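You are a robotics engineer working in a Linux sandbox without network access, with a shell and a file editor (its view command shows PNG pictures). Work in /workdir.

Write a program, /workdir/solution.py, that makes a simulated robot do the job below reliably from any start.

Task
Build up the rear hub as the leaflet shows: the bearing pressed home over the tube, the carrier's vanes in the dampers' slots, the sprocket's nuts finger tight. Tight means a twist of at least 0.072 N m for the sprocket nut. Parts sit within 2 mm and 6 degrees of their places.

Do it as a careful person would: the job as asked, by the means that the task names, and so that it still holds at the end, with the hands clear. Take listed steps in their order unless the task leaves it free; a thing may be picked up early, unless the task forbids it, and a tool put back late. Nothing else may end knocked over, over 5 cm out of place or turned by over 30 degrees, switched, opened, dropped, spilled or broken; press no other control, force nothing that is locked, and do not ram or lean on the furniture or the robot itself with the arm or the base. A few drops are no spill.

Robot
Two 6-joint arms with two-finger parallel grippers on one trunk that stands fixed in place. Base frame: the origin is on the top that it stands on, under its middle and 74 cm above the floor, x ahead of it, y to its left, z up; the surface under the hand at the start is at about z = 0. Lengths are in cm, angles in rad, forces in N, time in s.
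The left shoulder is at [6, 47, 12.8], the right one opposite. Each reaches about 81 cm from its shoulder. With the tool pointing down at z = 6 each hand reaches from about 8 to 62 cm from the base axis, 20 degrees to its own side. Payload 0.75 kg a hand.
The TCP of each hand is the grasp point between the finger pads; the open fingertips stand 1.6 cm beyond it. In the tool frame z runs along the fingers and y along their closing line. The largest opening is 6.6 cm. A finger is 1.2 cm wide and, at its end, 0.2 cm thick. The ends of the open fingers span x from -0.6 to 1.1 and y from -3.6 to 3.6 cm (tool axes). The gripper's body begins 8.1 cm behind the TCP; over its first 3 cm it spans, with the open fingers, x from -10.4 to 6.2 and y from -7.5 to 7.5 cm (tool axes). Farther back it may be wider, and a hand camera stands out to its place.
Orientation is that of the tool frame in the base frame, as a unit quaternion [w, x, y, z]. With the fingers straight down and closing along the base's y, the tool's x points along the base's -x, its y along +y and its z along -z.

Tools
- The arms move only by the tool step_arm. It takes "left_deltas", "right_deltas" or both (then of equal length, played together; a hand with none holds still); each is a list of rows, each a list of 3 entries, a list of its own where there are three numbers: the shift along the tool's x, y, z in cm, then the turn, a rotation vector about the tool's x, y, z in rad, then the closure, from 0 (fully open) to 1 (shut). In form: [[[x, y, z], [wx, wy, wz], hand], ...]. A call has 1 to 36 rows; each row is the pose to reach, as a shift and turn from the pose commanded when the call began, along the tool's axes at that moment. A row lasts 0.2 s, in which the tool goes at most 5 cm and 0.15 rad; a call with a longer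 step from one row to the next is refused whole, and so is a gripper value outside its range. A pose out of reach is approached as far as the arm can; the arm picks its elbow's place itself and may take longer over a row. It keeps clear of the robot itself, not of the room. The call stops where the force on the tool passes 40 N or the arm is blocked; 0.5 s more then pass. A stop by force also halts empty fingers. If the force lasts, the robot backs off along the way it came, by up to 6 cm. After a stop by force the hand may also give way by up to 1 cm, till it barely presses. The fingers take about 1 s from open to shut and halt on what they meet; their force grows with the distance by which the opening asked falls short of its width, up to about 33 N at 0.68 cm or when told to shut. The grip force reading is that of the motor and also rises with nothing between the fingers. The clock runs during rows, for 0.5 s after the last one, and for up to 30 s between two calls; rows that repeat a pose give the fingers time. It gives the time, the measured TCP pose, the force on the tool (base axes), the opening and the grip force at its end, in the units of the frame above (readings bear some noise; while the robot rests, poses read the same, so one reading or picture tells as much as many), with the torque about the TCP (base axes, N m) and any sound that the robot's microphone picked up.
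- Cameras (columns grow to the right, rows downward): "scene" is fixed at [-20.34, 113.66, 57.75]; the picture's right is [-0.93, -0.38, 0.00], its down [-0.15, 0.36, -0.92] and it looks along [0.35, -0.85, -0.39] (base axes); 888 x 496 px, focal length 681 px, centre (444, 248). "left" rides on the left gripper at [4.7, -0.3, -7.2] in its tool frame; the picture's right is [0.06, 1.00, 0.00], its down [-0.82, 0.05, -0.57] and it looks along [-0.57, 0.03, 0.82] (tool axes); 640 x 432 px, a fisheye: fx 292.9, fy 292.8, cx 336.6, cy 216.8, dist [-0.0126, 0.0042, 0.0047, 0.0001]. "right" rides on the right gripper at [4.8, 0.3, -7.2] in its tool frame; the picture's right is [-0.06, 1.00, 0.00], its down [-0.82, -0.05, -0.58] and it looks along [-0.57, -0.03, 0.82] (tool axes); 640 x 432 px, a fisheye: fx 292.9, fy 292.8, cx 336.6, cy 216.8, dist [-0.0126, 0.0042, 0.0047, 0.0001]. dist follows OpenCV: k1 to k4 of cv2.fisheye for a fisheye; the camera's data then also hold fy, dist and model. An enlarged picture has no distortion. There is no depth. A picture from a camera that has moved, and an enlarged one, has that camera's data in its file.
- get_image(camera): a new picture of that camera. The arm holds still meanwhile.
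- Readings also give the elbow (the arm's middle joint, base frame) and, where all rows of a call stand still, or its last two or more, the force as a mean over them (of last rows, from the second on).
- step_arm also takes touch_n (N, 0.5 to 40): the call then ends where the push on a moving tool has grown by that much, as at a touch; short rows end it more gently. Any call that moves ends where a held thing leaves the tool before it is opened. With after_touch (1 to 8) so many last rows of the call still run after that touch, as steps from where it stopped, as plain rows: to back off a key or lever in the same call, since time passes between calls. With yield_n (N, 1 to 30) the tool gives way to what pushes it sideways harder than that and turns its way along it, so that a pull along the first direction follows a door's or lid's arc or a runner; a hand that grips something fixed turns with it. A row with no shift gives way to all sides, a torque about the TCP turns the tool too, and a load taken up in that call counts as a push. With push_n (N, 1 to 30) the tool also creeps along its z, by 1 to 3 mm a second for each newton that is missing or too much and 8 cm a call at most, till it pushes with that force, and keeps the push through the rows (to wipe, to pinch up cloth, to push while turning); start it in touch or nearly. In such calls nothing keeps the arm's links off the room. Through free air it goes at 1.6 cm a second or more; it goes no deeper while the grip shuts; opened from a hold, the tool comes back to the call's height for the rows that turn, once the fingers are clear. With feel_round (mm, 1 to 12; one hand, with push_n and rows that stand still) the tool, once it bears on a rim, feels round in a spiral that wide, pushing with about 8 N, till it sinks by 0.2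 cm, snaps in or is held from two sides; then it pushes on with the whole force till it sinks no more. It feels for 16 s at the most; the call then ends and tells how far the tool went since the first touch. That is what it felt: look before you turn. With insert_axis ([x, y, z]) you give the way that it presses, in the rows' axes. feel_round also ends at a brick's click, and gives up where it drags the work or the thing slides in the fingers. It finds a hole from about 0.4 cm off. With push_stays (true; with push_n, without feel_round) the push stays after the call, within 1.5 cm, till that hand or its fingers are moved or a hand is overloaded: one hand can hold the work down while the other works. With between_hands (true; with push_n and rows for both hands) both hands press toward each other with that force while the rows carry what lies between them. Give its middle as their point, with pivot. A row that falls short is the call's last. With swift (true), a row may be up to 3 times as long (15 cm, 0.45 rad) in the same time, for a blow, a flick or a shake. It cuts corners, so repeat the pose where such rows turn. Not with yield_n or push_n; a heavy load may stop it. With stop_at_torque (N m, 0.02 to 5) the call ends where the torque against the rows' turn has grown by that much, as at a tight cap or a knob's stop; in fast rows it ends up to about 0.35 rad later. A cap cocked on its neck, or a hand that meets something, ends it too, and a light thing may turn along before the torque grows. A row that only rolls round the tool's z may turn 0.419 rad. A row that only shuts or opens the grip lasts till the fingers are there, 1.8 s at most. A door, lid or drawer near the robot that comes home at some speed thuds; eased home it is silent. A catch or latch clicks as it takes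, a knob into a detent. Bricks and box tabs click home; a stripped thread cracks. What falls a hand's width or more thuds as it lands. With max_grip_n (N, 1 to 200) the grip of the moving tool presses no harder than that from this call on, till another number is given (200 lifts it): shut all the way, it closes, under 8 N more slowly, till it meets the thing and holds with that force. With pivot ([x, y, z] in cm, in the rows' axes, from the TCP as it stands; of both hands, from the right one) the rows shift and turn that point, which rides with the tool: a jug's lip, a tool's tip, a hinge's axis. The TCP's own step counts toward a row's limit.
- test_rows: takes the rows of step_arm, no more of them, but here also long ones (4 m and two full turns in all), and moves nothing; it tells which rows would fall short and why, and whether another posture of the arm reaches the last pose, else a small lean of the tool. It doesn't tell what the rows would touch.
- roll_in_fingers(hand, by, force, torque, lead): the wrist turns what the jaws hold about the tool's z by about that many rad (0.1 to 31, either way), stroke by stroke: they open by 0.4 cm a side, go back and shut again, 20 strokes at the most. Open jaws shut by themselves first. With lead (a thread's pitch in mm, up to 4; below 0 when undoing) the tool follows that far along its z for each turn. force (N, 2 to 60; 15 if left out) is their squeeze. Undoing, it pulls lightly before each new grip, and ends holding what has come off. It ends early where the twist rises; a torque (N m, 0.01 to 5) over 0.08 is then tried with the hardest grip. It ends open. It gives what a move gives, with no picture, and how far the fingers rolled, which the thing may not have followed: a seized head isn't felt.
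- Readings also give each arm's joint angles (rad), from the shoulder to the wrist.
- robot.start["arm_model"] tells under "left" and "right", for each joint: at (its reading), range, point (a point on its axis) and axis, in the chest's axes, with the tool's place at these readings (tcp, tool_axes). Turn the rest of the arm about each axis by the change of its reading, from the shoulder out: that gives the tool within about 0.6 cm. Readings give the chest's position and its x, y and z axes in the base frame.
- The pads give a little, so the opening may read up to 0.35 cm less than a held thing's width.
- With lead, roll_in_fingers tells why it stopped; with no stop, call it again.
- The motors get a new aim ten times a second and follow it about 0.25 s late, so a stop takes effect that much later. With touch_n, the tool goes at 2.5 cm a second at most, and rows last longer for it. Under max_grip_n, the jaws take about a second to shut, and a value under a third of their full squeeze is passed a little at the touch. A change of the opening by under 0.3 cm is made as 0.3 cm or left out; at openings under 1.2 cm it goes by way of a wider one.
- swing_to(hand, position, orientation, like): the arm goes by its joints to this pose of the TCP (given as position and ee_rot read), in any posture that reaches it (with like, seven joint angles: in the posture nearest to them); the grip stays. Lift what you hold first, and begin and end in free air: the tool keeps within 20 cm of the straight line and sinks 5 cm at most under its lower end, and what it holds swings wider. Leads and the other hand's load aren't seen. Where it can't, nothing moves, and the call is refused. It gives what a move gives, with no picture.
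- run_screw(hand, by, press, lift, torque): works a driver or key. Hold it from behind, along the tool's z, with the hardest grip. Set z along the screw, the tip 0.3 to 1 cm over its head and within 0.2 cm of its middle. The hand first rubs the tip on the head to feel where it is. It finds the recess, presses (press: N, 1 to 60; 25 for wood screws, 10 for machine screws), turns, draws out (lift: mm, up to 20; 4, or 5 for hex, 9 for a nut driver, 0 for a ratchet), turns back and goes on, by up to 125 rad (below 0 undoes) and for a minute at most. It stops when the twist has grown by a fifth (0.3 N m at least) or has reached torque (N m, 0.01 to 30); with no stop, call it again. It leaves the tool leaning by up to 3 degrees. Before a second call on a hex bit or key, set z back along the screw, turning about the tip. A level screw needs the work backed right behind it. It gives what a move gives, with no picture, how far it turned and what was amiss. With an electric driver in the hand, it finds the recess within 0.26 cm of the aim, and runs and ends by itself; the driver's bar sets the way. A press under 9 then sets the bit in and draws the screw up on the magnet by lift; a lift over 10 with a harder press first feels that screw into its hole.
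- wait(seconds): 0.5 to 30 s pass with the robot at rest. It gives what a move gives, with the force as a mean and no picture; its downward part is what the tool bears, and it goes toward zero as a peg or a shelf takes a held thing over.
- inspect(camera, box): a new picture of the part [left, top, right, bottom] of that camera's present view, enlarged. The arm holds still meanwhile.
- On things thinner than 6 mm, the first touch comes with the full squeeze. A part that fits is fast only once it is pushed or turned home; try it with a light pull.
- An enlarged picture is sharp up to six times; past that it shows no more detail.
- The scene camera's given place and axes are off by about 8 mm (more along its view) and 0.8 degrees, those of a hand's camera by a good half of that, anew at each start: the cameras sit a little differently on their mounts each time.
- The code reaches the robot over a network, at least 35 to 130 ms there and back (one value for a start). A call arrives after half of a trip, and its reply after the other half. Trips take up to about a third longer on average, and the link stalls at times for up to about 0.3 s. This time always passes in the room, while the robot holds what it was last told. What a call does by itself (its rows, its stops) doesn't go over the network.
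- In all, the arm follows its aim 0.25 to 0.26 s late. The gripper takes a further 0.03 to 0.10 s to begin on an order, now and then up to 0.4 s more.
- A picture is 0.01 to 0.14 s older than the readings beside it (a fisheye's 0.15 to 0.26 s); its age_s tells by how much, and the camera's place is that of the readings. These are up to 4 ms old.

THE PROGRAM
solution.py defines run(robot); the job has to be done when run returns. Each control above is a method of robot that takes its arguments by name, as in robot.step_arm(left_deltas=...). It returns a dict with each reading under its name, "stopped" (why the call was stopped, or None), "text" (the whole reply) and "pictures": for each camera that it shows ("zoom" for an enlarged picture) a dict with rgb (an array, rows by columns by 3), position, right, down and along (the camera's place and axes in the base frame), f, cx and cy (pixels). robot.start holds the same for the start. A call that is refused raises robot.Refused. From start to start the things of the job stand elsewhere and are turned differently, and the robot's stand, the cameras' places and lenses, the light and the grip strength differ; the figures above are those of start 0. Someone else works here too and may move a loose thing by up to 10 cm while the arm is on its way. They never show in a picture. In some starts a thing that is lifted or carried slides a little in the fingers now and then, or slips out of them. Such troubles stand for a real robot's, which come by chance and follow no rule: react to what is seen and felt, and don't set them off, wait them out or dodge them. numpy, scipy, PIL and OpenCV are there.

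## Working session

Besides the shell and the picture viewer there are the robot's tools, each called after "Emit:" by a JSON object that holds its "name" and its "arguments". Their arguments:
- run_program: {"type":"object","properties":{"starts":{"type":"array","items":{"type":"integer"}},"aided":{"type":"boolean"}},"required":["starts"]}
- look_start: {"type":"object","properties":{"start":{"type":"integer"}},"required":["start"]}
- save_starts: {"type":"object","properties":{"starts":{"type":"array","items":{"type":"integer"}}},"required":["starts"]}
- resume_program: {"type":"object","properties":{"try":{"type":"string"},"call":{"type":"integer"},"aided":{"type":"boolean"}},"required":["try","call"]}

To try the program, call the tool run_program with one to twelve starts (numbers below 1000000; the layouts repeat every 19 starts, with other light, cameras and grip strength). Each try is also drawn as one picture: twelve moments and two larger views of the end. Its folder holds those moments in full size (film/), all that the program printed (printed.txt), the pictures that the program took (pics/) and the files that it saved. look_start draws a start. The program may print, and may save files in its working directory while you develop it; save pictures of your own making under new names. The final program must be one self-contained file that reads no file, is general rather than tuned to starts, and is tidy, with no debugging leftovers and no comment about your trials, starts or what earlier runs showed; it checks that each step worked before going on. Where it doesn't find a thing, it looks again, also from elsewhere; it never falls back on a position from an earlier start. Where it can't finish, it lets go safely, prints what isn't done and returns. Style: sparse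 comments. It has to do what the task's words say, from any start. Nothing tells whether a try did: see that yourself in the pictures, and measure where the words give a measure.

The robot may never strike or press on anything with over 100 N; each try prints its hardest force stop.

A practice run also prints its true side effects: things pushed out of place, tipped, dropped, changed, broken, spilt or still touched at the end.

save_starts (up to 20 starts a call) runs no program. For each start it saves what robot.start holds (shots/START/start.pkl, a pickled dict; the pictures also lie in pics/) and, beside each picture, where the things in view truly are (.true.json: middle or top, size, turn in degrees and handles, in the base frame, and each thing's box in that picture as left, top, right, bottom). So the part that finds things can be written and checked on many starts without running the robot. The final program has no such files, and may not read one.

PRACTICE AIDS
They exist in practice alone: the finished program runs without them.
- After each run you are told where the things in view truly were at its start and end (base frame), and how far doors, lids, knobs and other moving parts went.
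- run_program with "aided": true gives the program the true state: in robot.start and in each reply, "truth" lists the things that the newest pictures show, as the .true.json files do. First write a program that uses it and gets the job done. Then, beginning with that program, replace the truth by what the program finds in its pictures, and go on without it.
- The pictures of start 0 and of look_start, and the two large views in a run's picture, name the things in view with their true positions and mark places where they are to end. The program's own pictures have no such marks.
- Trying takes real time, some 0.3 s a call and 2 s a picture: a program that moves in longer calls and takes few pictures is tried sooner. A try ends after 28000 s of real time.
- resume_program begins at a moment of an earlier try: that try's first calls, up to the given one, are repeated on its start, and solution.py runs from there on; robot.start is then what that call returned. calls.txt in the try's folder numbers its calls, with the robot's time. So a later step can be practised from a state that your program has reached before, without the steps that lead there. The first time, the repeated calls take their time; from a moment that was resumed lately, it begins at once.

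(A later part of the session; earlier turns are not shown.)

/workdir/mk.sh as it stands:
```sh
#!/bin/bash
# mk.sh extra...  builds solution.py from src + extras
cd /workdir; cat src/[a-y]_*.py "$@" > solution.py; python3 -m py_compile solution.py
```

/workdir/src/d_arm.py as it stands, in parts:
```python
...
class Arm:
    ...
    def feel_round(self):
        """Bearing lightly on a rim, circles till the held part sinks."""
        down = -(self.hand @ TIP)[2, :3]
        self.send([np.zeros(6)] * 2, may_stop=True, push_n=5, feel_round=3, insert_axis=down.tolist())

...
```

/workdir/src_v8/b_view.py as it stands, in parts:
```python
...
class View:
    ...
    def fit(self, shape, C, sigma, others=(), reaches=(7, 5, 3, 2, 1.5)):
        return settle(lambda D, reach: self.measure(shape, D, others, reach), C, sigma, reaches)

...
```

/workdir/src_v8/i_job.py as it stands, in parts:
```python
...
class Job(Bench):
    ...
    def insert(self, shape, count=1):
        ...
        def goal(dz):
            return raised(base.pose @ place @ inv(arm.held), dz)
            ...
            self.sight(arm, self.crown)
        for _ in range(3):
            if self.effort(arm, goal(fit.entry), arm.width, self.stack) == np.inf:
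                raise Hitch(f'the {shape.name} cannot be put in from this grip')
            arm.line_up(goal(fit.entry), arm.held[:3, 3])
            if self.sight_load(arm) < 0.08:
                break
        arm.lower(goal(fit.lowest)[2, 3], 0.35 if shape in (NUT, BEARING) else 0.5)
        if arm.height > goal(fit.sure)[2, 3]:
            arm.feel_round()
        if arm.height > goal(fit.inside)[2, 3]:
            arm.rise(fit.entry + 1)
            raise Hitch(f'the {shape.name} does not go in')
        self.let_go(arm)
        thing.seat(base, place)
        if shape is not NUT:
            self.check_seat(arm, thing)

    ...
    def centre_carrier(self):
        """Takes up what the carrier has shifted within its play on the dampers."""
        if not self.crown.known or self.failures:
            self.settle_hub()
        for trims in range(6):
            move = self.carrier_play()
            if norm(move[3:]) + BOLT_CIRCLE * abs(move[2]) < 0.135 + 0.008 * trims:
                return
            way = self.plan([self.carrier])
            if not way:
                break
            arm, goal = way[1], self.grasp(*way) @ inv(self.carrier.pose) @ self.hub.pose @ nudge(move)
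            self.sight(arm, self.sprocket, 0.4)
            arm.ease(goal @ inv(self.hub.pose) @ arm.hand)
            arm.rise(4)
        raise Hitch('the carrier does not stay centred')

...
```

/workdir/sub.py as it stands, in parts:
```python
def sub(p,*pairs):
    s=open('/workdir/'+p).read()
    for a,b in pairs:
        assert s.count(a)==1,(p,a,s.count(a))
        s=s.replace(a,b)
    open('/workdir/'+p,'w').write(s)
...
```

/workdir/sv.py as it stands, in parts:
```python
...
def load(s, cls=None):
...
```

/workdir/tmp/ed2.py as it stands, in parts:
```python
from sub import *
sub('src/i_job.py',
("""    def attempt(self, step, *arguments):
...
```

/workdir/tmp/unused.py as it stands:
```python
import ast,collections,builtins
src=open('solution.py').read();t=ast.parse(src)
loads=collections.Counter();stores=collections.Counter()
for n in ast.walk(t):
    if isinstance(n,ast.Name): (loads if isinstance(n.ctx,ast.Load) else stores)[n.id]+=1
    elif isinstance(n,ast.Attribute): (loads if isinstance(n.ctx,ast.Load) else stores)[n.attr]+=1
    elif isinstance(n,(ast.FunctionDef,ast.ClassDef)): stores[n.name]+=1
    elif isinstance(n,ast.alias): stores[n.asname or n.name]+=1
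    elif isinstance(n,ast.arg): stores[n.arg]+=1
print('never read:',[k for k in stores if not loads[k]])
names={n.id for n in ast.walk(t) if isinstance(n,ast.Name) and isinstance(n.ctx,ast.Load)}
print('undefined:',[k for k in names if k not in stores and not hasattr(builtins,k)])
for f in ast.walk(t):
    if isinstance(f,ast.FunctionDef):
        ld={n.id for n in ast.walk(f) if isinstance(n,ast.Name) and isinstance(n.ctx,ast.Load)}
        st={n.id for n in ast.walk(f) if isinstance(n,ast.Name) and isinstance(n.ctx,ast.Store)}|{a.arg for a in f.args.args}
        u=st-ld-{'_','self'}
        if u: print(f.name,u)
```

```bash
cd /workdir && cat > tmp/e20.py <<'E'
from sub import sub
sub('src/i_job.py',
 ("< 0.135 + 0.008 * trims:", "< 0.1 + 0.012 * trims:"),
 ("""        if arm.height > goal(fit.sure)[2, 3]:
            arm.feel_round()
""", """        for height in (fit.sure, fit.inside):
            if arm.height > goal(height)[2, 3]:
                arm.feel_round()
"""))
E
PYTHONPATH=. python3 tmp/e20.py; diff -r src src_v8; cat xres.py; cat xdev.py; cat devrobot.py; python3 lg.py runs/047_start400 140 158 | cut -c1-260;  python3 lg.py runs/047_start412 82 97 | cut -c1-260
```

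```text
diff -r src/d_arm.py src_v8/d_arm.py
160d159
<         self.bear(0, 1)
diff -r src/i_job.py src_v8/i_job.py
220,222c220,221
<         for height in (fit.sure, fit.inside):
<             if arm.height > goal(height)[2, 3]:
<                 arm.feel_round()
---
>         if arm.height > goal(fit.sure)[2, 3]:
>             arm.feel_round()
369c368
<             if norm(move[3:]) + BOLT_CIRCLE * abs(move[2]) < 0.1 + 0.012 * trims:
---
>             if norm(move[3:]) + BOLT_CIRCLE * abs(move[2]) < 0.135 + 0.008 * trims:

# ---- resume (dev only)
def resumed(robot, run, k):
    SH = {s.name: s for s in (HUB, TUBE, BEARING, DAMPER, CARRIER, SPROCKET, NUT, STAND)}
    now = robot.start; st = _pk.load(open('/workdir/runs/%s/log.pkl' % run, 'rb'))[0][2]
    st['pictures'] = {c: dict(p, rgb=np.zeros((432, 640, 3), np.uint8)) for c, p in st['pictures'].items()}
    robot.start = st; job = Job(robot); S = _pk.loads(_pk.load(open('/workdir/runs/%s/states.pkl' % run, 'rb'))[k][1]); job.leaflet = S['leaflet']
    for a, d in zip(job.arms, S['arms']): a.__dict__.update(d); a.finger_matches = [1]
    job.things = []
    for d in S['things']:
        t = Thing(SH[d['shape']]); t.__dict__.update({k: v for k, v in d.items() if k != 'shape'}); job.things.append(t)
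    job.hub, job.carrier, job.sprocket = job.things[:3]
    return job


# ---- trace (dev only)
import traceback as _tb
NAME = {'tube': 'tube', 'bearing': 'bearing', 'damper': 'damper', 'carrier': 'carrier', 'sprocket': 'rear sprocket', 'nut': 'nut', 'hub': 'hub'}
_R = None; _F = None; _J = None
def T_(*a): print('%4d' % _R.n, *a, file=_F, flush=True)
def _true(shape, near):
    L = _R.things(NAME.get(shape.name.split()[-1], '?')) if _R.last_truth else []
    if not L: return 'unseen'
    t = min(L, key=lambda t: norm(np.array(t['centre']) - near[:3, 3]))
    d = np.array(t['centre'][:2]) - near[:2, 3]
    return 'true d(%.1f %.1f) z%s yaw %.0f tilt %s' % (*d, t['foot_top_z'], np.degrees(wrap(np.radians(t['yaw']) - heading(near), 2 * PI / shape.fold)) if shape.fold else 0, t['tilt'])
def _wrap(cls, name, after=None, before=None):
    old = getattr(cls, name)
    def new(self, *a, **k):
        if before: before(self, *a, **k)
        r = old(self, *a, **k)
        if after: after(r, self, *a, **k)
        return r
    setattr(cls, name, new)
_init = Hitch.__init__
def _hitch(self, *a): _init(self, *a); T_('!! HITCH', str(a[0])[:170])
Hitch.__init__ = _hitch
_wrap(Bench, 'match', lambda m, b, v, t, *a: T_('   match', v.arm.side[0], t.shape.name, '%.2f n%d' % (m.score, m.samples), fd(offset(t.pose, v.pose @ m.pose)), _true(t.shape, v.pose @ m.pose @ frame(t.shape.middle))))
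_fit = View.fit; _scores = []
def _fit2(self, *a, **k): m = _fit(self, *a, **k); _scores.append(m.score); del _scores[:-60]; return m
View.fit = _fit2
_wrap(Bench, 'sight_load', lambda r, b, arm: T_('   held %.2f/%.2f slid %.2f' % (_scores[0], max(_scores[1:]), r), fd(offset(inv(arm.grip.pose), arm.held)), 'w %.2f' % arm.width, _true(arm.load.shape, arm.hand @ arm.held @ frame(arm.load.shape.middle))), lambda *a: _scores.clear())
_wrap(Bench, 'grasp', lambda r, b, t, arm, g, p: T_('   grasped w %.2f push %.1f' % (arm.width, arm.push), fd(offset(inv(g.pose), arm.held))), lambda b, t, arm, g, p: T_(' GRASP', t.shape.name, arm.side, fmt(t.pose), 'span %.0f cost %.1f q5 %.1f w %.2f/%.1f tilt %.0f' % (arm.span(t.pose), g.cost, arm.links.joints(p @ g.pose)[5], g.width, g.opening, np.degrees(tilt(p @ g.pose)))))
_wrap(Arm, 'lower', lambda r, arm, z, *a, **k: T_('   lower', 'left %.2f push %.1f' % (arm.height - z, arm.push)))
_wrap(Arm, 'bear', lambda r, arm, f, n: T_('   bear', f, 'z %.2f' % arm.height, _R.log[-1][2][arm.side + '_contact_force'], arm.sounds, (arm.stopped or '')[:90]))
_wrap(Arm, 'roll', lambda r, arm, a, p, **k: ('stop_at_torque' in k or 0 < a < 0.2) and T_('   roll %.2f q5 %.2f z %.2f Mz %.2f w %.2f' % (a, arm.q[5], arm.height, arm.twist, arm.width), _R.log[-1][2][arm.side + '_contact_force'], (arm.stopped or '')[29:62]))
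_wrap(Arm, 'feel_round', lambda r, arm: T_('   feel z %.2f' % arm.height, (arm.stopped or '')[29:110]))
_wrap(Bench, 'set_down', None, lambda b, arm, lane=None: T_(' SET DOWN', arm.load.shape.name))
_wrap(Table, 'identify', lambda r, b, sh, views, c, spread, *a: T_('   identify', sh.name, len(views), c.round(1), '%.1f -> %.2f' % (spread, r[0]), r[1] is not None and (fmt(r[1]), _true(sh, r[1] @ frame(sh.middle)))))
_wrap(Table, 'note_find', lambda r, b, t, p: T_('   FIND', t.shape.name, 'askew' * t.askew, 'fitted' * t.fitted, fmt(t.pose)))
_wrap(Bench, 'let_go', None, lambda b, arm: T_('   let go', fmt(arm.hand @ arm.held), 'hand tilt %.0f' % np.degrees(tilt(arm.hand))))
_wrap(Bench, 'look_for', None, lambda b, ts: T_(' LOOK FOR', ts[0].shape.name))
_wrap(Table, 'take_stock', lambda r, b, views: T_('   stock', len(views), 'missing', [t.shape.name for t in b.things if not t.known]))
_wrap(Job, 'hub_lane', lambda r, b: T_('   lane', r[0], [t.shape.name for t in r[1]]))
_wrap(Job, 'survey', lambda r, b: T_('   found', ' '.join('%s(%.0f,%.0f)' % (t.shape.name[:3], *t.xy) for t in b.things if t.known), [np.degrees(a.zero).round(1).tolist() for a in b.arms]))
def _state(b): return _pk.dumps({k: v for k, v in b.__dict__.items() if k in ('leaflet', 'doubted')} | dict(arms=[{k: v for k, v in a.__dict__.items() if k not in ('robot', 'lens', 'links', 'load', 'grip', 'finger_matches')} for a in b.arms], things=[dict(t.__dict__, shape=t.shape.name) for t in b.things], doubted=[]))
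_states = {}
def _step(b, name, step, *a):
    global _J
    _J = b; _states[len(_states)] = (_R.n, _state(b)); _pk.dump(_states, open('states.pkl', 'wb')); T_('STEP', len(_states) - 1, step.__name__, [getattr(x, 'name', x) for x in a], 't %.0f' % _R.log[-1][2].get('clock', 0))
_wrap(Job, 'attempt', None, _step)
_wrap(Job, 'press_peak', None, lambda b, t: T_(' PRESS PEAK', t.shape.name, fmt(t.pose)))
_wrap(Job, 'carrier_play', lambda r, b: T_('   PLAY', fd(r)))
_wrap(Arm, 'drag', lambda r, arm, g: T_('   dragged', fd(offset(arm.hand, g))), lambda arm, g: T_('   drag', fd(offset(arm.hand, g))))
_run = run
def run(robot):
    global _R, _F
    _R = Rec(robot); _F = open('trace.txt', 'w')
    try: _run(_R)
    except Exception: print(_tb.format_exc()[-900:])
    finally:
        _R.save(); print('calls', _R.n, 'hitches', sum('HITCH' in l for l in open('trace.txt')))


# ---- dev only
import pickle as _pk, time as _tm
np.set_printoptions(suppress=True, linewidth=170, precision=3)
class Rec:
    def __init__(s, robot):
        s.r = robot; s.start = robot.start; s.Refused = robot.Refused; s.truth = {}; s.n = 0; s.npic = 0
        s.log = [('start', {}, s.strip(robot.start))]; s.see(robot.start); s.last_truth = robot.start.get('truth')
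    def strip(s, r):
        o = {k: v for k, v in r.items() if k != 'pictures'}
        o['pictures'] = {c: {k: v for k, v in p.items() if k != 'rgb'} for c, p in r.get('pictures', {}).items()}
        return o
    def see(s, r):
        t = r.get('truth')
        if t: s.last_truth = t
    def things(s, name):
        t = s.last_truth; t = t['things'] if isinstance(t, dict) else t
        return [x for x in t if name in x['name']]
    def __getattr__(s, name):
        def call(**kw):
            try: r = getattr(s.r, name)(**kw)
            except s.Refused as e: T_('!! HITCH refused', str(e)[:200]); raise
            s.n += 1; s.npic += len(r.get('pictures', {})); s.see(r)
            s.log.append((name, kw, s.strip(r))); return r
        return call
    def save(s): _pk.dump(s.log, open('log.pkl', 'wb'))
def true_pose(t): return upright(t['centre'][0], t['centre'][1], t['foot_top_z'][0], np.radians(t['yaw']))
def fmt(T): return '(%.2f %.2f %.2f | %.1f tilt %.1f)' % (*T[:3, 3], np.degrees(heading(T)), np.degrees(tilt(T)))
def fd(d): return '[%.2f %.2f %.2f deg | %.2f %.2f %.2f]' % (*np.degrees(d[:3]), *d[3:])
140 step_arm r n2 last [-0.11  0.13  0.08] [ 0. -0. -0.] c0.48 {} t 247.4 p [19.76, -22.11, 5.78] F [0.6, 0.3, 1.2] M [-0.06, 0.05, 0.0] w 3.36 q6 -0.15  
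141 step_arm r n2 last [-0.09 -0.03  0.07] [ 0. -0. -0.] c0.48 {} t 248.4 p [19.82, -22.03, 5.72] F [0.9, -0.2, 0.5] M [-0.07, 0.05, -0.04] w 3.36 q6 -0.15  
142 step_arm r n3 last [0.03 0.02 0.42] [-0.  0. -0.] c0.48 {} t 249.5 p [19.86, -21.97, 5.33] F [0.6, 0.4, 0.6] M [-0.09, 0.04, 0.0] w 3.36 q6 -0.15  
143 step_arm r n2 last [0.   0.   0.11] [-0. -0. -0.] c0.48 {} t 250.5 p [19.86, -21.96, 5.18] F [-0.2, 0.2, 1.7] M [-0.08, 0.02, -0.01] w 3.36 q6 -0.148  
144 step_arm r n1 last [0. 0. 0.] [0. 0. 0.] c1.00 {} t 251.8 p [19.77, -21.91, 5.14] F [0.6, -0.4, 6.3] M [-0.06, 0.1, 0.01] w 1.54 q6 -0.138  
145 step_arm r n4 last [-0.57 -0.2  -3.55] [ 0.01 -0.03 -0.  ] c1.00 {} t 253.1 p [19.95, -21.68, 7.85] F [0.7, 0.5, -2.2] M [0.08, -0.03, 0.01] w 1.54 q6 -0.143  
146 step_arm r n12 last [-22.28   7.32  -4.69] [-0.01  0.03  0.1 ] c1.00 {} t 256.1 p [20.11, 1.49, 13.42] F [-1.2, -4.1, -0.9] M [0.08, -0.02, -0.01] w 1.54 q6 0.155  
147 inspect r  {'camera': 'right', 'box': [274, 93, 410, 229]} t None p None F None M None w None q6 0  
148 inspect r  {'camera': 'right', 'box': [168, 0, 508, 339]} t None p None F None M None w None q6 0  
149 step_arm r n1 last [-0.18  0.57 -0.18] [-0.01 -0.    0.02] c1.00 {} t 257.5 p [19.84, 1.91, 13.66] F [-1.5, -3.6, -1.2] M [0.06, -0.02, 0.02] w 1.54 q6 0.176  
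150 step_arm r n6 last [ 0.21 -0.84  2.43] [ 0.01  0.01 -0.  ] c1.00 {} t 259.3 p [20.55, 1.56, 11.49] F [-0.1, -2.0, -0.6] M [0.05, 0.03, 0.01] w 1.54 q6 0.164  
151 step_arm r n2 last [-0.    0.57  0.19] [-0.   -0.01 -0.  ] c1.00 {} t 260.2 p [20.25, 1.73, 11.29] F [-0.5, 0.2, 0.6] M [-0.07, -0.01, -0.01] w 1.54 q6 0.169  
152 inspect r  {'camera': 'right', 'box': [274, 92, 410, 228]} t None p None F None M None w None q6 0  
153 step_arm r n3 last [0.   0.01 0.5 ] [-0.  0. -0.] c1.00 {} t 261.9 p [20.19, 1.89, 10.98] F [-0.8, 1.0, 0.9] M [-0.07, 0.05, 0.01] w 1.54 q6 0.173  
154 step_arm r n3 last [0.   0.01 0.5 ] [-0.  0. -0.] c1.00 {} t 263.1 p [20.2, 1.99, 10.92] F [0.0, -0.4, 10.9] M [-0.18, 0.11, 0.02] w 1.54 q6 0.173  
155 step_arm r n2 last [0. 0. 0.] [0. 0. 0.] c1.00 {'push_n': 5, 'feel_round': 3, 'insert_axis': [0.001752713439316502, -0.0011984294418436996, 0.9999977458786957]} t 270.2 p [20.35, 2.02, 9.24] F [-0.6, -0.6, -1.2] M [0.13, -0.07, 0.0] w 1.54 q6 0.183  stoppe
156 step_arm r n7 last [-0.13 -0.19 -6.93] [-0.   -0.02  0.  ] c1.00 {} t 272.2 p [20.34, 2.13, 14.77] F [0.7, 1.4, -2.5] M [0.08, -0.05, -0.02] w 1.54 q6 0.176  
157 step_arm r n8 last [ 0.64 -0.03  1.24] [-0.02 -0.   -0.4 ] c1.00 {} t 274.4 p [20.07, 1.76, 14.17] F [2.1, 3.9, 0.8] M [-0.09, 0.0, 0.01] w 1.54 q6 -0.216  
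158 inspect r  {'camera': 'right', 'box': [274, 92, 410, 228]} t None p None F None M None w None q6 0  
82 step_arm l n10 last [ 7.64 13.59 -6.55] [-0.    0.01 -0.33] c1.00 {} t 167.5 p [19.76, 0.08, 13.85] F [1.2, -3.1, -1.2] M [-0.02, -0.03, 0.01] w 1.54 q6 0.037  
83 inspect l  {'camera': 'left', 'box': [279, 110, 422, 253]} t None p None F None M None w None q6 0  
84 inspect l  {'camera': 'left', 'box': [176, 0, 514, 338]} t None p None F None M None w None q6 0  
85 step_arm l n1 last [0.06 0.73 0.59] [-0.  0.  0.] c1.00 {} t 168.9 p [20.5, 0.54, 13.28] F [2.7, -5.2, -1.0] M [0.09, 0.01, 0.0] w 1.54 q6 0.024  
86 step_arm l n6 last [-0.13 -0.97  3.  ] [-0.    0.02  0.  ] c1.00 {} t 170.7 p [19.84, 0.17, 11.7] F [1.3, -1.0, 0.9] M [0.07, 0.01, 0.0] w 1.54 q6 0.038  
87 step_arm l n2 last [ 0.06 -0.    0.42] [-0.  0. -0.] c1.00 {} t 171.6 p [19.84, 0.21, 11.28] F [-0.5, -0.9, 2.0] M [0.06, -0.02, -0.06] w 1.54 q6 0.038  
88 step_arm l n2 last [ 0.03 -0.02  0.25] [-0.  0. -0.] c1.00 {} t 172.6 p [19.8, 0.33, 10.78] F [0.1, 1.5, -1.1] M [-0.05, -0.01, 0.01] w 1.54 q6 0.038  
89 step_arm l n2 last [-0.11 -0.02  0.05] [ 0.   -0.01  0.  ] c1.00 {} t 173.5 p [19.8, 0.3, 10.77] F [0.0, 1.2, 0.4] M [0.05, 0.0, 0.01] w 1.54 q6 0.038  
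90 step_arm l n2 last [-0.09 -0.01  0.04] [ 0.   -0.01  0.  ] c1.00 {} t 174.5 p [19.71, 0.1, 10.58] F [0.8, -1.2, 1.0] M [-0.01, 0.01, 0.0] w 1.54 q6 0.045  
91 step_arm l n2 last [ 0.14  0.36 -0.  ] [-0.    0.01 -0.  ] c1.00 {} t 175.4 p [19.84, 0.24, 10.56] F [-0.1, 0.4, 0.2] M [-0.05, 0.0, 0.0] w 1.54 q6 0.042  
92 inspect l  {'camera': 'left', 'box': [279, 110, 421, 253]} t None p None F None M None w None q6 0  
93 step_arm l n3 last [-0.09 -0.    0.59] [ 0. -0. -0.] c1.00 {} t 177.1 p [19.85, 0.19, 10.43] F [-0.6, 0.9, 6.4] M [0.15, 0.07, 0.02] w 1.54 q6 0.04  
94 step_arm l n2 last [0. 0. 0.] [0. 0. 0.] c1.00 {'push_n': 5, 'feel_round': 3, 'insert_axis': [0.00585393056816526, 0.0015086964794865973, 0.9999817274989758]} t 179.6 p [19.84, 0.18, 9.31] F [0.6, -1.2, 0.2] M [0.01, -0.01, 0.03] w 1.54 q6 0.042  stopped in
95 step_arm l n7 last [ 0.03 -0.04 -6.91] [ 0.   -0.02  0.  ] c1.00 {} t 181.6 p [19.77, 0.13, 14.97] F [1.3, -1.1, -1.9] M [-0.08, -0.05, -0.01] w 1.54 q6 0.04  
96 step_arm l n3 last [0.23 0.16 2.94] [-0.    0.03  0.  ] c1.00 {} t 182.8 p [19.82, 0.26, 13.6] F [-0.2, -1.2, 0.1] M [0.03, -0.03, 0.02] w 1.54 q6 0.038  
97 inspect l  {'camera': 'left', 'box': [279, 110, 421, 253]} t None p None F None M None w None q6 0  
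```

```bash
cd /workdir && python3 - <<'E'
import pickle
for r,k in (('047_start400',155),('047_start412',94)):
    L=pickle.load(open('runs/%s/log.pkl'%r,'rb'))
    print(L[k][2]['stopped'])
E
sed -n '/STEP 1 /,/STEP 2 /p' runs/047_start400/trace.txt | tail -32 | cut -c1-190; sed -n '/STEP 1 /,/STEP 2 /p' runs/047_start412/trace.txt | tail -30| cut -c1-190; grep -n -A6 "^HUB\b\|^TUBE\b" src/*.py | cut -c1-160
```

```text
stopped in row 2 (right hand): it sank and bears again, or is held from two sides; the commanded pose is now the measured one
stopped in row 2 (left hand): it sank and bears again, or is held from two sides; the commanded pose is now the measured one
 110    lower left 0.26 push 11.5
 110    let go (11.87 16.14 -0.04 | 179.4 tilt 0.6) hand tilt 1
 112    lane (array([29.55,  9.11]), array([21.,  1.])) []
 112  GRASP hub left (29.55 9.11 0.00 | 1.2 tilt 0.0) span 45 cost 0.0 q5 0.0 w 4.70/6.4 tilt 0
 114    match l hub 0.74 n450 [0.01 -0.34 0.06 deg | 0.05 -0.00 0.01] true d(-0.4 -0.1) z[0.0, 7.1] yaw 1 tilt 0
 124    lower left 0.06 push 1.1
 125    grasped w 4.78 push 10.5 [0.00 0.00 -0.00 deg | 0.11 0.06 -0.04]
 125    drag [0.00 0.00 0.00 deg | 2.49 -11.52 0.09]
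 126    bear 0 z 6.26 [-0.2, -0.2, -4.2]  
 130    bear 0 z 6.05 [0.8, 0.7, -0.2]  
 130    dragged [-1.22 0.14 -0.66 deg | 0.24 1.24 0.17]
 132    match l hub 0.63 n462 [0.12 -0.28 -6.81 deg | 0.29 0.77 -0.10] true d(-0.2 -0.2) z[0.0, 7.1] yaw -6 tilt 0
 132    lane (array([20.262,  1.388]), array([21.,  1.])) []
 132  GRASP tube right (19.77 -22.19 0.00 | 45.1 tilt 0.0) span 28 cost 0.0 q5 -0.1 w 1.55/3.4 tilt 0
 135    match r tube 0.80 n109 [-0.03 -0.17 -0.00 deg | -0.02 -0.01 0.30] true d(-0.1 0.0) z[0.0, 4.8] yaw 0 tilt 0
 143    lower left -0.04 push 1.7
 144    grasped w 1.54 push 6.3 [0.00 0.00 0.00 deg | -0.12 0.00 0.08]
 147    held 0.12/0.76 slid 0.02 [-0.25 -0.12 -0.00 deg | -0.14 -0.01 0.08] w 1.54 true d(-0.2 0.0) z[8.3, 13.2] yaw 0 tilt 1
 148    match r hub 0.63 n338 [0.05 -0.07 -0.94 deg | -0.01 -0.08 0.09] true d(-0.2 -0.1) z[0.0, 7.1] yaw -5 tilt 0
 152    held 0.10/0.76 slid 0.01 [-0.22 -0.12 -0.00 deg | -0.14 -0.01 0.08] w 1.54 true d(-0.2 -0.0) z[6.2, 11.1] yaw 0 tilt 1
 154    lower left 2.74 push 10.9
 155    feel z 7.70 : it sank and bears again, or is held from two sides; the commanded pose is now t
 156 !! HITCH the tube does not go in
 156    lane (array([20.25 ,  1.305]), array([21.,  1.])) []
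 158    held 0.12/0.74 slid 0.57 [-0.29 7.58 0.02 deg | -0.70 -0.01 0.12] w 1.54 true d(-0.3 0.0) z[9.0, 14.1] yaw 0 tilt 8
 159    match r hub 0.74 n341 [-0.05 -0.10 -5.66 deg | 0.00 -0.00 -0.02] true d(-0.2 -0.1) z[0.0, 7.1] yaw 0 tilt 0
 164    held 0.19/0.70 slid 0.01 [-0.29 7.51 0.02 deg | -0.69 -0.02 0.12] w 1.54 true d(-0.3 0.0) z[6.3, 11.1] yaw 0 tilt 0
 168    lower left 1.47 push 11.3
 169    feel z 5.95 : it sank and bears again, or is held from two sides; the commanded pose is now t
 169    let go (20.23 1.35 2.56 | 78.4 tilt 1.1) hand tilt 9
 172    match r tube 0.91 n74 [-0.09 0.02 -0.01 deg | -0.13 0.04 0.32] true d(-0.3 0.1) z[1.0, 5.8] yaw 0 tilt 0
 172 STEP 2 insert ['bearing'] t 0
  72 STEP 1 insert ['tube'] t 0
  72    lane (array([20.06 ,  0.001]), array([21.,  0.])) []
  72  GRASP tube left (6.46 -7.09 0.00 | 0.0 tilt 0.0) span 54 cost 0.0 q5 0.0 w 1.55/3.4 tilt 0
  74    match l tube 0.88 n109 [0.17 -0.67 0.00 deg | 0.01 -0.26 -0.22] true d(-0.9 -0.2) z[0.0, 4.8] yaw 0 tilt 0
  79    lower left -0.03 push 1.5
  80    grasped w 1.54 push 3.4 [0.00 0.00 0.00 deg | -0.02 0.00 0.21]
  83    held 0.22/0.78 slid 0.09 [0.18 0.19 0.01 deg | 0.02 0.00 0.13] w 1.54 true d(-0.8 -0.2) z[9.1, 14.0] yaw 0 tilt 1
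  84    match l hub 0.74 n364 [-0.30 -0.14 0.18 deg | -0.05 -0.07 -0.29] true d(-0.8 -0.1) z[0.0, 7.1] yaw 0 tilt 0
  92    held 0.15/0.79 slid 0.00 [0.18 0.20 0.01 deg | 0.02 0.00 0.14] w 1.54 true d(-0.8 -0.2) z[5.8, 10.7] yaw 0 tilt 1
  93    lower left 2.58 push 6.4
  94    feel z 7.79  it sank and bears again, or is held from two sides; the commanded pose is now th
  95 !! HITCH the tube does not go in
  95    lane (array([20.13 , -0.054]), array([21.,  0.])) []
  97    held 0.15/0.78 slid 0.11 [0.36 1.63 0.01 deg | -0.09 0.01 0.14] w 1.54 true d(-0.7 -0.1) z[8.9, 13.8] yaw 0 tilt 1
  98    match l hub 0.77 n351 [-0.33 -0.19 0.09 deg | 0.01 -0.02 0.01] true d(-0.8 -0.1) z[0.0, 7.1] yaw 0 tilt 0
 103    held 0.18/0.80 slid 0.01 [0.38 1.65 0.01 deg | -0.08 0.01 0.13] w 1.54 true d(-0.8 -0.2) z[6.2, 11.1] yaw 0 tilt 1
 107    lower left 1.43 push 10.9
 108    feel z 5.60  it sank and bears again, or is held from two sides; the commanded pose is now th
 108    let go (20.12 -0.07 2.32 | -71.6 tilt 0.6) hand tilt 2
 111    match l tube 0.90 n73 [0.32 0.13 0.00 deg | -0.13 -0.16 0.35] true d(-0.7 -0.2) z[1.0, 5.8] yaw 0 tilt 0
 111 STEP 2 insert ['bearing'] t 0
src/a_geom.py:355:HUB, TUBE, BEARING, DAMPER = make_hub(), make_tube(), make_bearing(), make_damper()
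src/a_geom.py-356-CARRIER, SPROCKET, NUT = make_carrier(), make_sprocket(), make_nut()
src/a_geom.py-357-STAND, LEAFLET = make_stand(), make_leaflet()
```

```bash
cd /workdir && cat > solution.py <<'E'
def run(robot):
    s = robot.start
    side = 'left' if abs(s['left_width'] - 1.54) < 0.1 else 'right'
    print(side, s[side + '_position'])
    r = robot.step_arm(**{side + '_deltas': [[[0, 0, 0], [0, 0, 0], 1.0]] * 2}, push_n=5, feel_round=3, insert_axis=[0, 0, 1])
    print(r[side + '_position'], r[side + '_contact_force'], r['clock'], r['stopped'])
    r = robot.inspect(camera=side, box=[200, 40, 480, 320])
    t = r['truth']; t = t['things'] if isinstance(t, dict) else t
    print([(x['name'], x['centre'], x['foot_top_z'], x['tilt']) for x in t if 'tube' in x['name'] or 'hub' in x['name']])
E
head -3 runs/047_start400/calls.txt; sed -n 154,157p runs/047_start400/calls.txt | cut -c1-150
```

```text
1 1.4 s step_arm
2 3.4 s step_arm
3 4.9 s step_arm
154 263.1 s step_arm
155 270.2 s step_arm
156 272.2 s step_arm
157 274.4 s step_arm
```

Emit:
{"name": "resume_program", "arguments": {"try": "047_start400", "call": 155, "aided": true}}

```text
start 400: the program ran to its end; ended at 281 s after 2 calls; force stops 0; side effects: hub tube is still touched; picture: runs/048_start400/film.png
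truly, at the start (base frame, cm): rear wheel hub middle [29.2, 9.0, 3.5], turned -88.0 degrees; distance tube middle [15.8, 1.5, 2.4], turned -160.0 degrees; rubber damper middle [10.2, -20.0, 1.2], turned -155.0 degrees; rubber damper middle [7.1, -9.9, 1.2], turned 23.0 degrees; rubber damper middle [42.2, -19.3, 1.2], turned -36.0 degrees; rubber damper middle [35.6, -28.7, 1.2], turned -87.0 degrees; sprocket carrier middle [27.7, -12.7, 2.3], turned -77.0 degrees; rear sprocket middle [29.5, 26.0, 2.5], turned -90.0 degrees; wheel bearing middle [19.6, -34.3, 0.6], turned -117.0 degrees; sprocket nut middle [8.4, 32.2, 0.5], turned -35.0 degrees; sprocket nut middle [7.0, 5.1, 0.5], turned 94.0 degrees; sprocket nut middle [10.9, 8.5, 0.5], turned 78.0 degrees; sprocket nut middle [19.9, 36.7, 0.5], turned -11.0 degrees
truly, at the end (base frame, cm): rear wheel hub middle [20.0, 1.3, 3.5], turned -101.0 degrees; distance tube middle [20.0, 1.4, 6.1], turned 170.0 degrees; rubber damper middle [10.2, -20.0, 1.2], turned -155.0 degrees; rubber damper middle [7.1, -9.9, 1.2], turned 23.0 degrees; rubber damper middle [42.2, -19.3, 1.2], turned -36.0 degrees; rubber damper middle [35.6, -28.7, 1.2], turned -87.0 degrees; sprocket carrier middle [27.7, -12.7, 2.3], turned -77.0 degrees; rear sprocket middle [29.5, 26.0, 2.5], turned -90.0 degrees; wheel bearing middle [19.6, -34.3, 0.6], turned -117.0 degrees; sprocket nut middle [8.4, 32.2, 0.5], turned -35.0 degrees; sprocket nut middle [7.0, 5.1, 0.5], turned 94.0 degrees; sprocket nut middle [11.4, 15.7, 0.5], turned 60.0 degrees; sprocket nut middle [19.9, 36.7, 0.5], turned -11.0 degrees; leaflet middle [52.5, 7.6, 13.3], turned -89.0 degrees
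right [20.35, 2.05, 9.2]
[20.33, 1.97, 8.68] [0.2, -1.1, -1.6] 281.0 stopped in row 2 (right hand): it sank and bears again, or is held from two sides; the commanded pose is now the measured one
[('rear wheel hub', [20.0, 1.3, 3.5], [0.0, 7.1], 0), ('distance tube', [20.0, 1.4, 6.1], [3.6, 8.6], 6)]
```

Emit:
{"name": "resume_program", "arguments": {"try": "047_start412", "call": 94, "aided": true}}

```text
start 412: the program ran to its end; ended at 187 s after 2 calls; force stops 0; side effects: hub tube is still touched; picture: runs/049_start412/film.png
truly, at the start (base frame, cm): rear wheel hub middle [19.3, -0.2, 3.5], turned 176.0 degrees; distance tube middle [5.5, -7.6, 2.4], turned 60.0 degrees; rubber damper middle [47.4, -37.0, 1.2], turned -77.0 degrees; rubber damper middle [35.0, -36.6, 1.2], turned -162.0 degrees; rubber damper middle [41.1, -18.0, 1.2], turned 111.0 degrees; rubber damper middle [23.7, -30.5, 1.2], turned -132.0 degrees; sprocket carrier middle [44.3, -2.8, 2.3], turned -151.0 degrees; rear sprocket middle [39.5, 26.0, 2.5], turned -90.0 degrees; wheel bearing middle [21.9, -13.5, 0.6], turned -117.0 degrees; sprocket nut middle [23.4, 25.9, 0.5], turned 176.0 degrees; sprocket nut middle [42.7, 40.9, 0.5], turned 16.0 degrees; sprocket nut middle [27.1, 26.6, 0.5], turned 117.0 degrees; sprocket nut middle [26.1, 32.8, 0.5], turned 144.0 degrees; leaflet middle [67.2, 6.6, 13.3], turned -90.0 degrees
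truly, at the end (base frame, cm): rear wheel hub middle [19.3, -0.2, 3.5], turned 176.0 degrees; distance tube middle [19.3, -0.2, 5.3], turned 75.0 degrees; rubber damper middle [47.4, -37.0, 1.2], turned -77.0 degrees; rubber damper middle [35.0, -36.6, 1.2], turned -162.0 degrees; rubber damper middle [41.1, -18.0, 1.2], turned 111.0 degrees; rubber damper middle [23.7, -30.5, 1.2], turned -132.0 degrees; sprocket carrier middle [44.3, -2.8, 2.3], turned -151.0 degrees; rear sprocket middle [39.5, 26.0, 2.5], turned -90.0 degrees; wheel bearing middle [21.9, -13.5, 0.6], turned -117.0 degrees; sprocket nut middle [23.4, 25.9, 0.5], turned 176.0 degrees; sprocket nut middle [42.7, 40.9, 0.5], turned 16.0 degrees; sprocket nut middle [27.1, 26.6, 0.5], turned 117.0 degrees; sprocket nut middle [26.1, 32.8, 0.5], turned 144.0 degrees
left [19.82, 0.17, 9.31]
[19.81, 0.16, 7.61] [-0.1, 0.5, -1.0] 186.8 stopped in row 2 (left hand): it sank and bears again, or is held from two sides; the commanded pose is now the measured one
[('rear wheel hub', [19.3, -0.2, 3.5], [0.0, 7.1], 0), ('distance tube', [19.3, -0.2, 5.3], [2.8, 7.8], 4)]
```

```bash
cd /workdir && cat > solution.py <<'E'
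def run(robot):
    s = robot.start
    side = 'left' if abs(s['left_width'] - 1.54) < 0.1 else 'right'
    r = robot.step_arm(**{side + '_deltas': [[[0, 0, 0], [0, 0, 0], 1.0]] * 2}, push_n=5, feel_round=3, insert_axis=[0, 0, 1])
    r = robot.step_arm(**{side + '_deltas': [[[0, 0, 0], [0, 0, 0], 1 - 2.34 / 6.6]]})
    r = robot.step_arm(**{side + '_deltas': [[[0, 0, -1.5 * k], [0, 0, 0], 1 - 2.34 / 6.6] for k in (1, 2, 3)]})
    r = robot.inspect(camera=side, box=[200, 40, 480, 320])
    t = r['truth']; t = t['things'] if isinstance(t, dict) else t
    print([(x['name'], x['centre'], x['foot_top_z'], x['tilt']) for x in t if 'tube' in x['name'] or 'hub' in x['name']])
E
```

```text
(no output)
```

Emit:
{"name": "resume_program", "arguments": {"try": "047_start400", "call": 155, "aided": true}}

```text
start 400: the program ran to its end; ended at 281 s after 4 calls; force stops 0; side effects: none; picture: runs/050_start400/film.png
truly, at the start (base frame, cm): rear wheel hub middle [29.2, 9.0, 3.5], turned -88.0 degrees; distance tube middle [15.8, 1.5, 2.4], turned -160.0 degrees; rubber damper middle [10.2, -20.0, 1.2], turned -155.0 degrees; rubber damper middle [7.1, -9.9, 1.2], turned 23.0 degrees; rubber damper middle [42.2, -19.3, 1.2], turned -36.0 degrees; rubber damper middle [35.6, -28.7, 1.2], turned -87.0 degrees; sprocket carrier middle [27.7, -12.7, 2.3], turned -77.0 degrees; rear sprocket middle [29.5, 26.0, 2.5], turned -90.0 degrees; wheel bearing middle [19.6, -34.3, 0.6], turned -117.0 degrees; sprocket nut middle [8.4, 32.2, 0.5], turned -35.0 degrees; sprocket nut middle [7.0, 5.1, 0.5], turned 94.0 degrees; sprocket nut middle [10.9, 8.5, 0.5], turned 78.0 degrees; sprocket nut middle [19.9, 36.7, 0.5], turned -11.0 degrees
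truly, at the end (base frame, cm): rear wheel hub middle [20.0, 1.4, 3.5], turned -101.0 degrees; distance tube middle [20.0, 1.4, 3.4], turned 169.0 degrees; rubber damper middle [10.2, -20.0, 1.2], turned -155.0 degrees; rubber damper middle [7.1, -9.9, 1.2], turned 23.0 degrees; rubber damper middle [42.2, -19.3, 1.2], turned -36.0 degrees; rubber damper middle [35.6, -28.7, 1.2], turned -87.0 degrees; sprocket carrier middle [27.7, -12.7, 2.3], turned -77.0 degrees; rear sprocket middle [29.5, 26.0, 2.5], turned -90.0 degrees; wheel bearing middle [19.6, -34.3, 0.6], turned -117.0 degrees; sprocket nut middle [8.4, 32.2, 0.5], turned -35.0 degrees; sprocket nut middle [7.0, 5.1, 0.5], turned 94.0 degrees; sprocket nut middle [11.4, 15.7, 0.5], turned 60.0 degrees; sprocket nut middle [19.9, 36.7, 0.5], turned -11.0 degrees; leaflet middle [52.5, 7.6, 13.3], turned -89.0 degrees
[('rear wheel hub', [20.0, 1.4, 3.5], [0.0, 7.1], 0), ('distance tube', [20.0, 1.4, 3.4], [1.0, 5.8], 0)]
```

```bash
cd /workdir && ./mk.sh && rm -rf src_v9 && cp -r src src_v9 && md5sum solution.py && wc -l solution.py && awk 'length>120' solution.py | wc -l && python3 tmp/unused.py; grep -n "open(\|truth\|pickle\|print(" solution.py; sed -n 1,25p solution.py; grep -n "#" solution.py | cut -c1-150
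```

```text
3e8a5bb1a67bfe164f75b1652597330b  solution.py
2081 solution.py
0
never read: ['run', '_', 'tally']
undefined: []
relief {'r'}
relief {'r'}
seek {'tally'}
2059:                print(f'{name}: {hitch}')
2079:            print('Not done:', ', '.join(name for name, *_ in steps[k:]))
"""Builds up a rear hub: tube, bearing, four dampers, carrier, sprocket, four nuts. Lengths in cm."""
from collections import Counter
from contextlib import suppress
from copy import copy
from functools import cache, cached_property

import cv2
import numpy as np
from scipy import ndimage, sparse
from scipy.optimize import least_squares
from scipy.spatial.transform import Rotation

PI, UP = np.pi, np.array([0.0, 0.0, 1.0])
norm, inv = np.linalg.norm, np.linalg.inv


# ---------------------------------------------------------------- geometry

def rot(vector):
    return cv2.Rodrigues(np.array(vector, float))[0]


def unit(vectors):
    return vectors / (norm(vectors, axis=-1, keepdims=True) + 1e-12)

17:# ---------------------------------------------------------------- geometry
111:# ---------------------------------------------------------------- shapes of the parts
360:# ---------------------------------------------------------------- pictures
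566:# ---------------------------------------------------------------- the arms
567:# A "hand" frame has its origin between the fingertips, z up along the fingers, x away from the camera.
924:# ---------------------------------------------------------------- what stands where
1244:# ---------------------------------------------------------------- handling
1662:# ---------------------------------------------------------------- the job
1664:TIGHT = 0.15  # N m: the 0.072 asked for, and a margin for the wrist's friction
```

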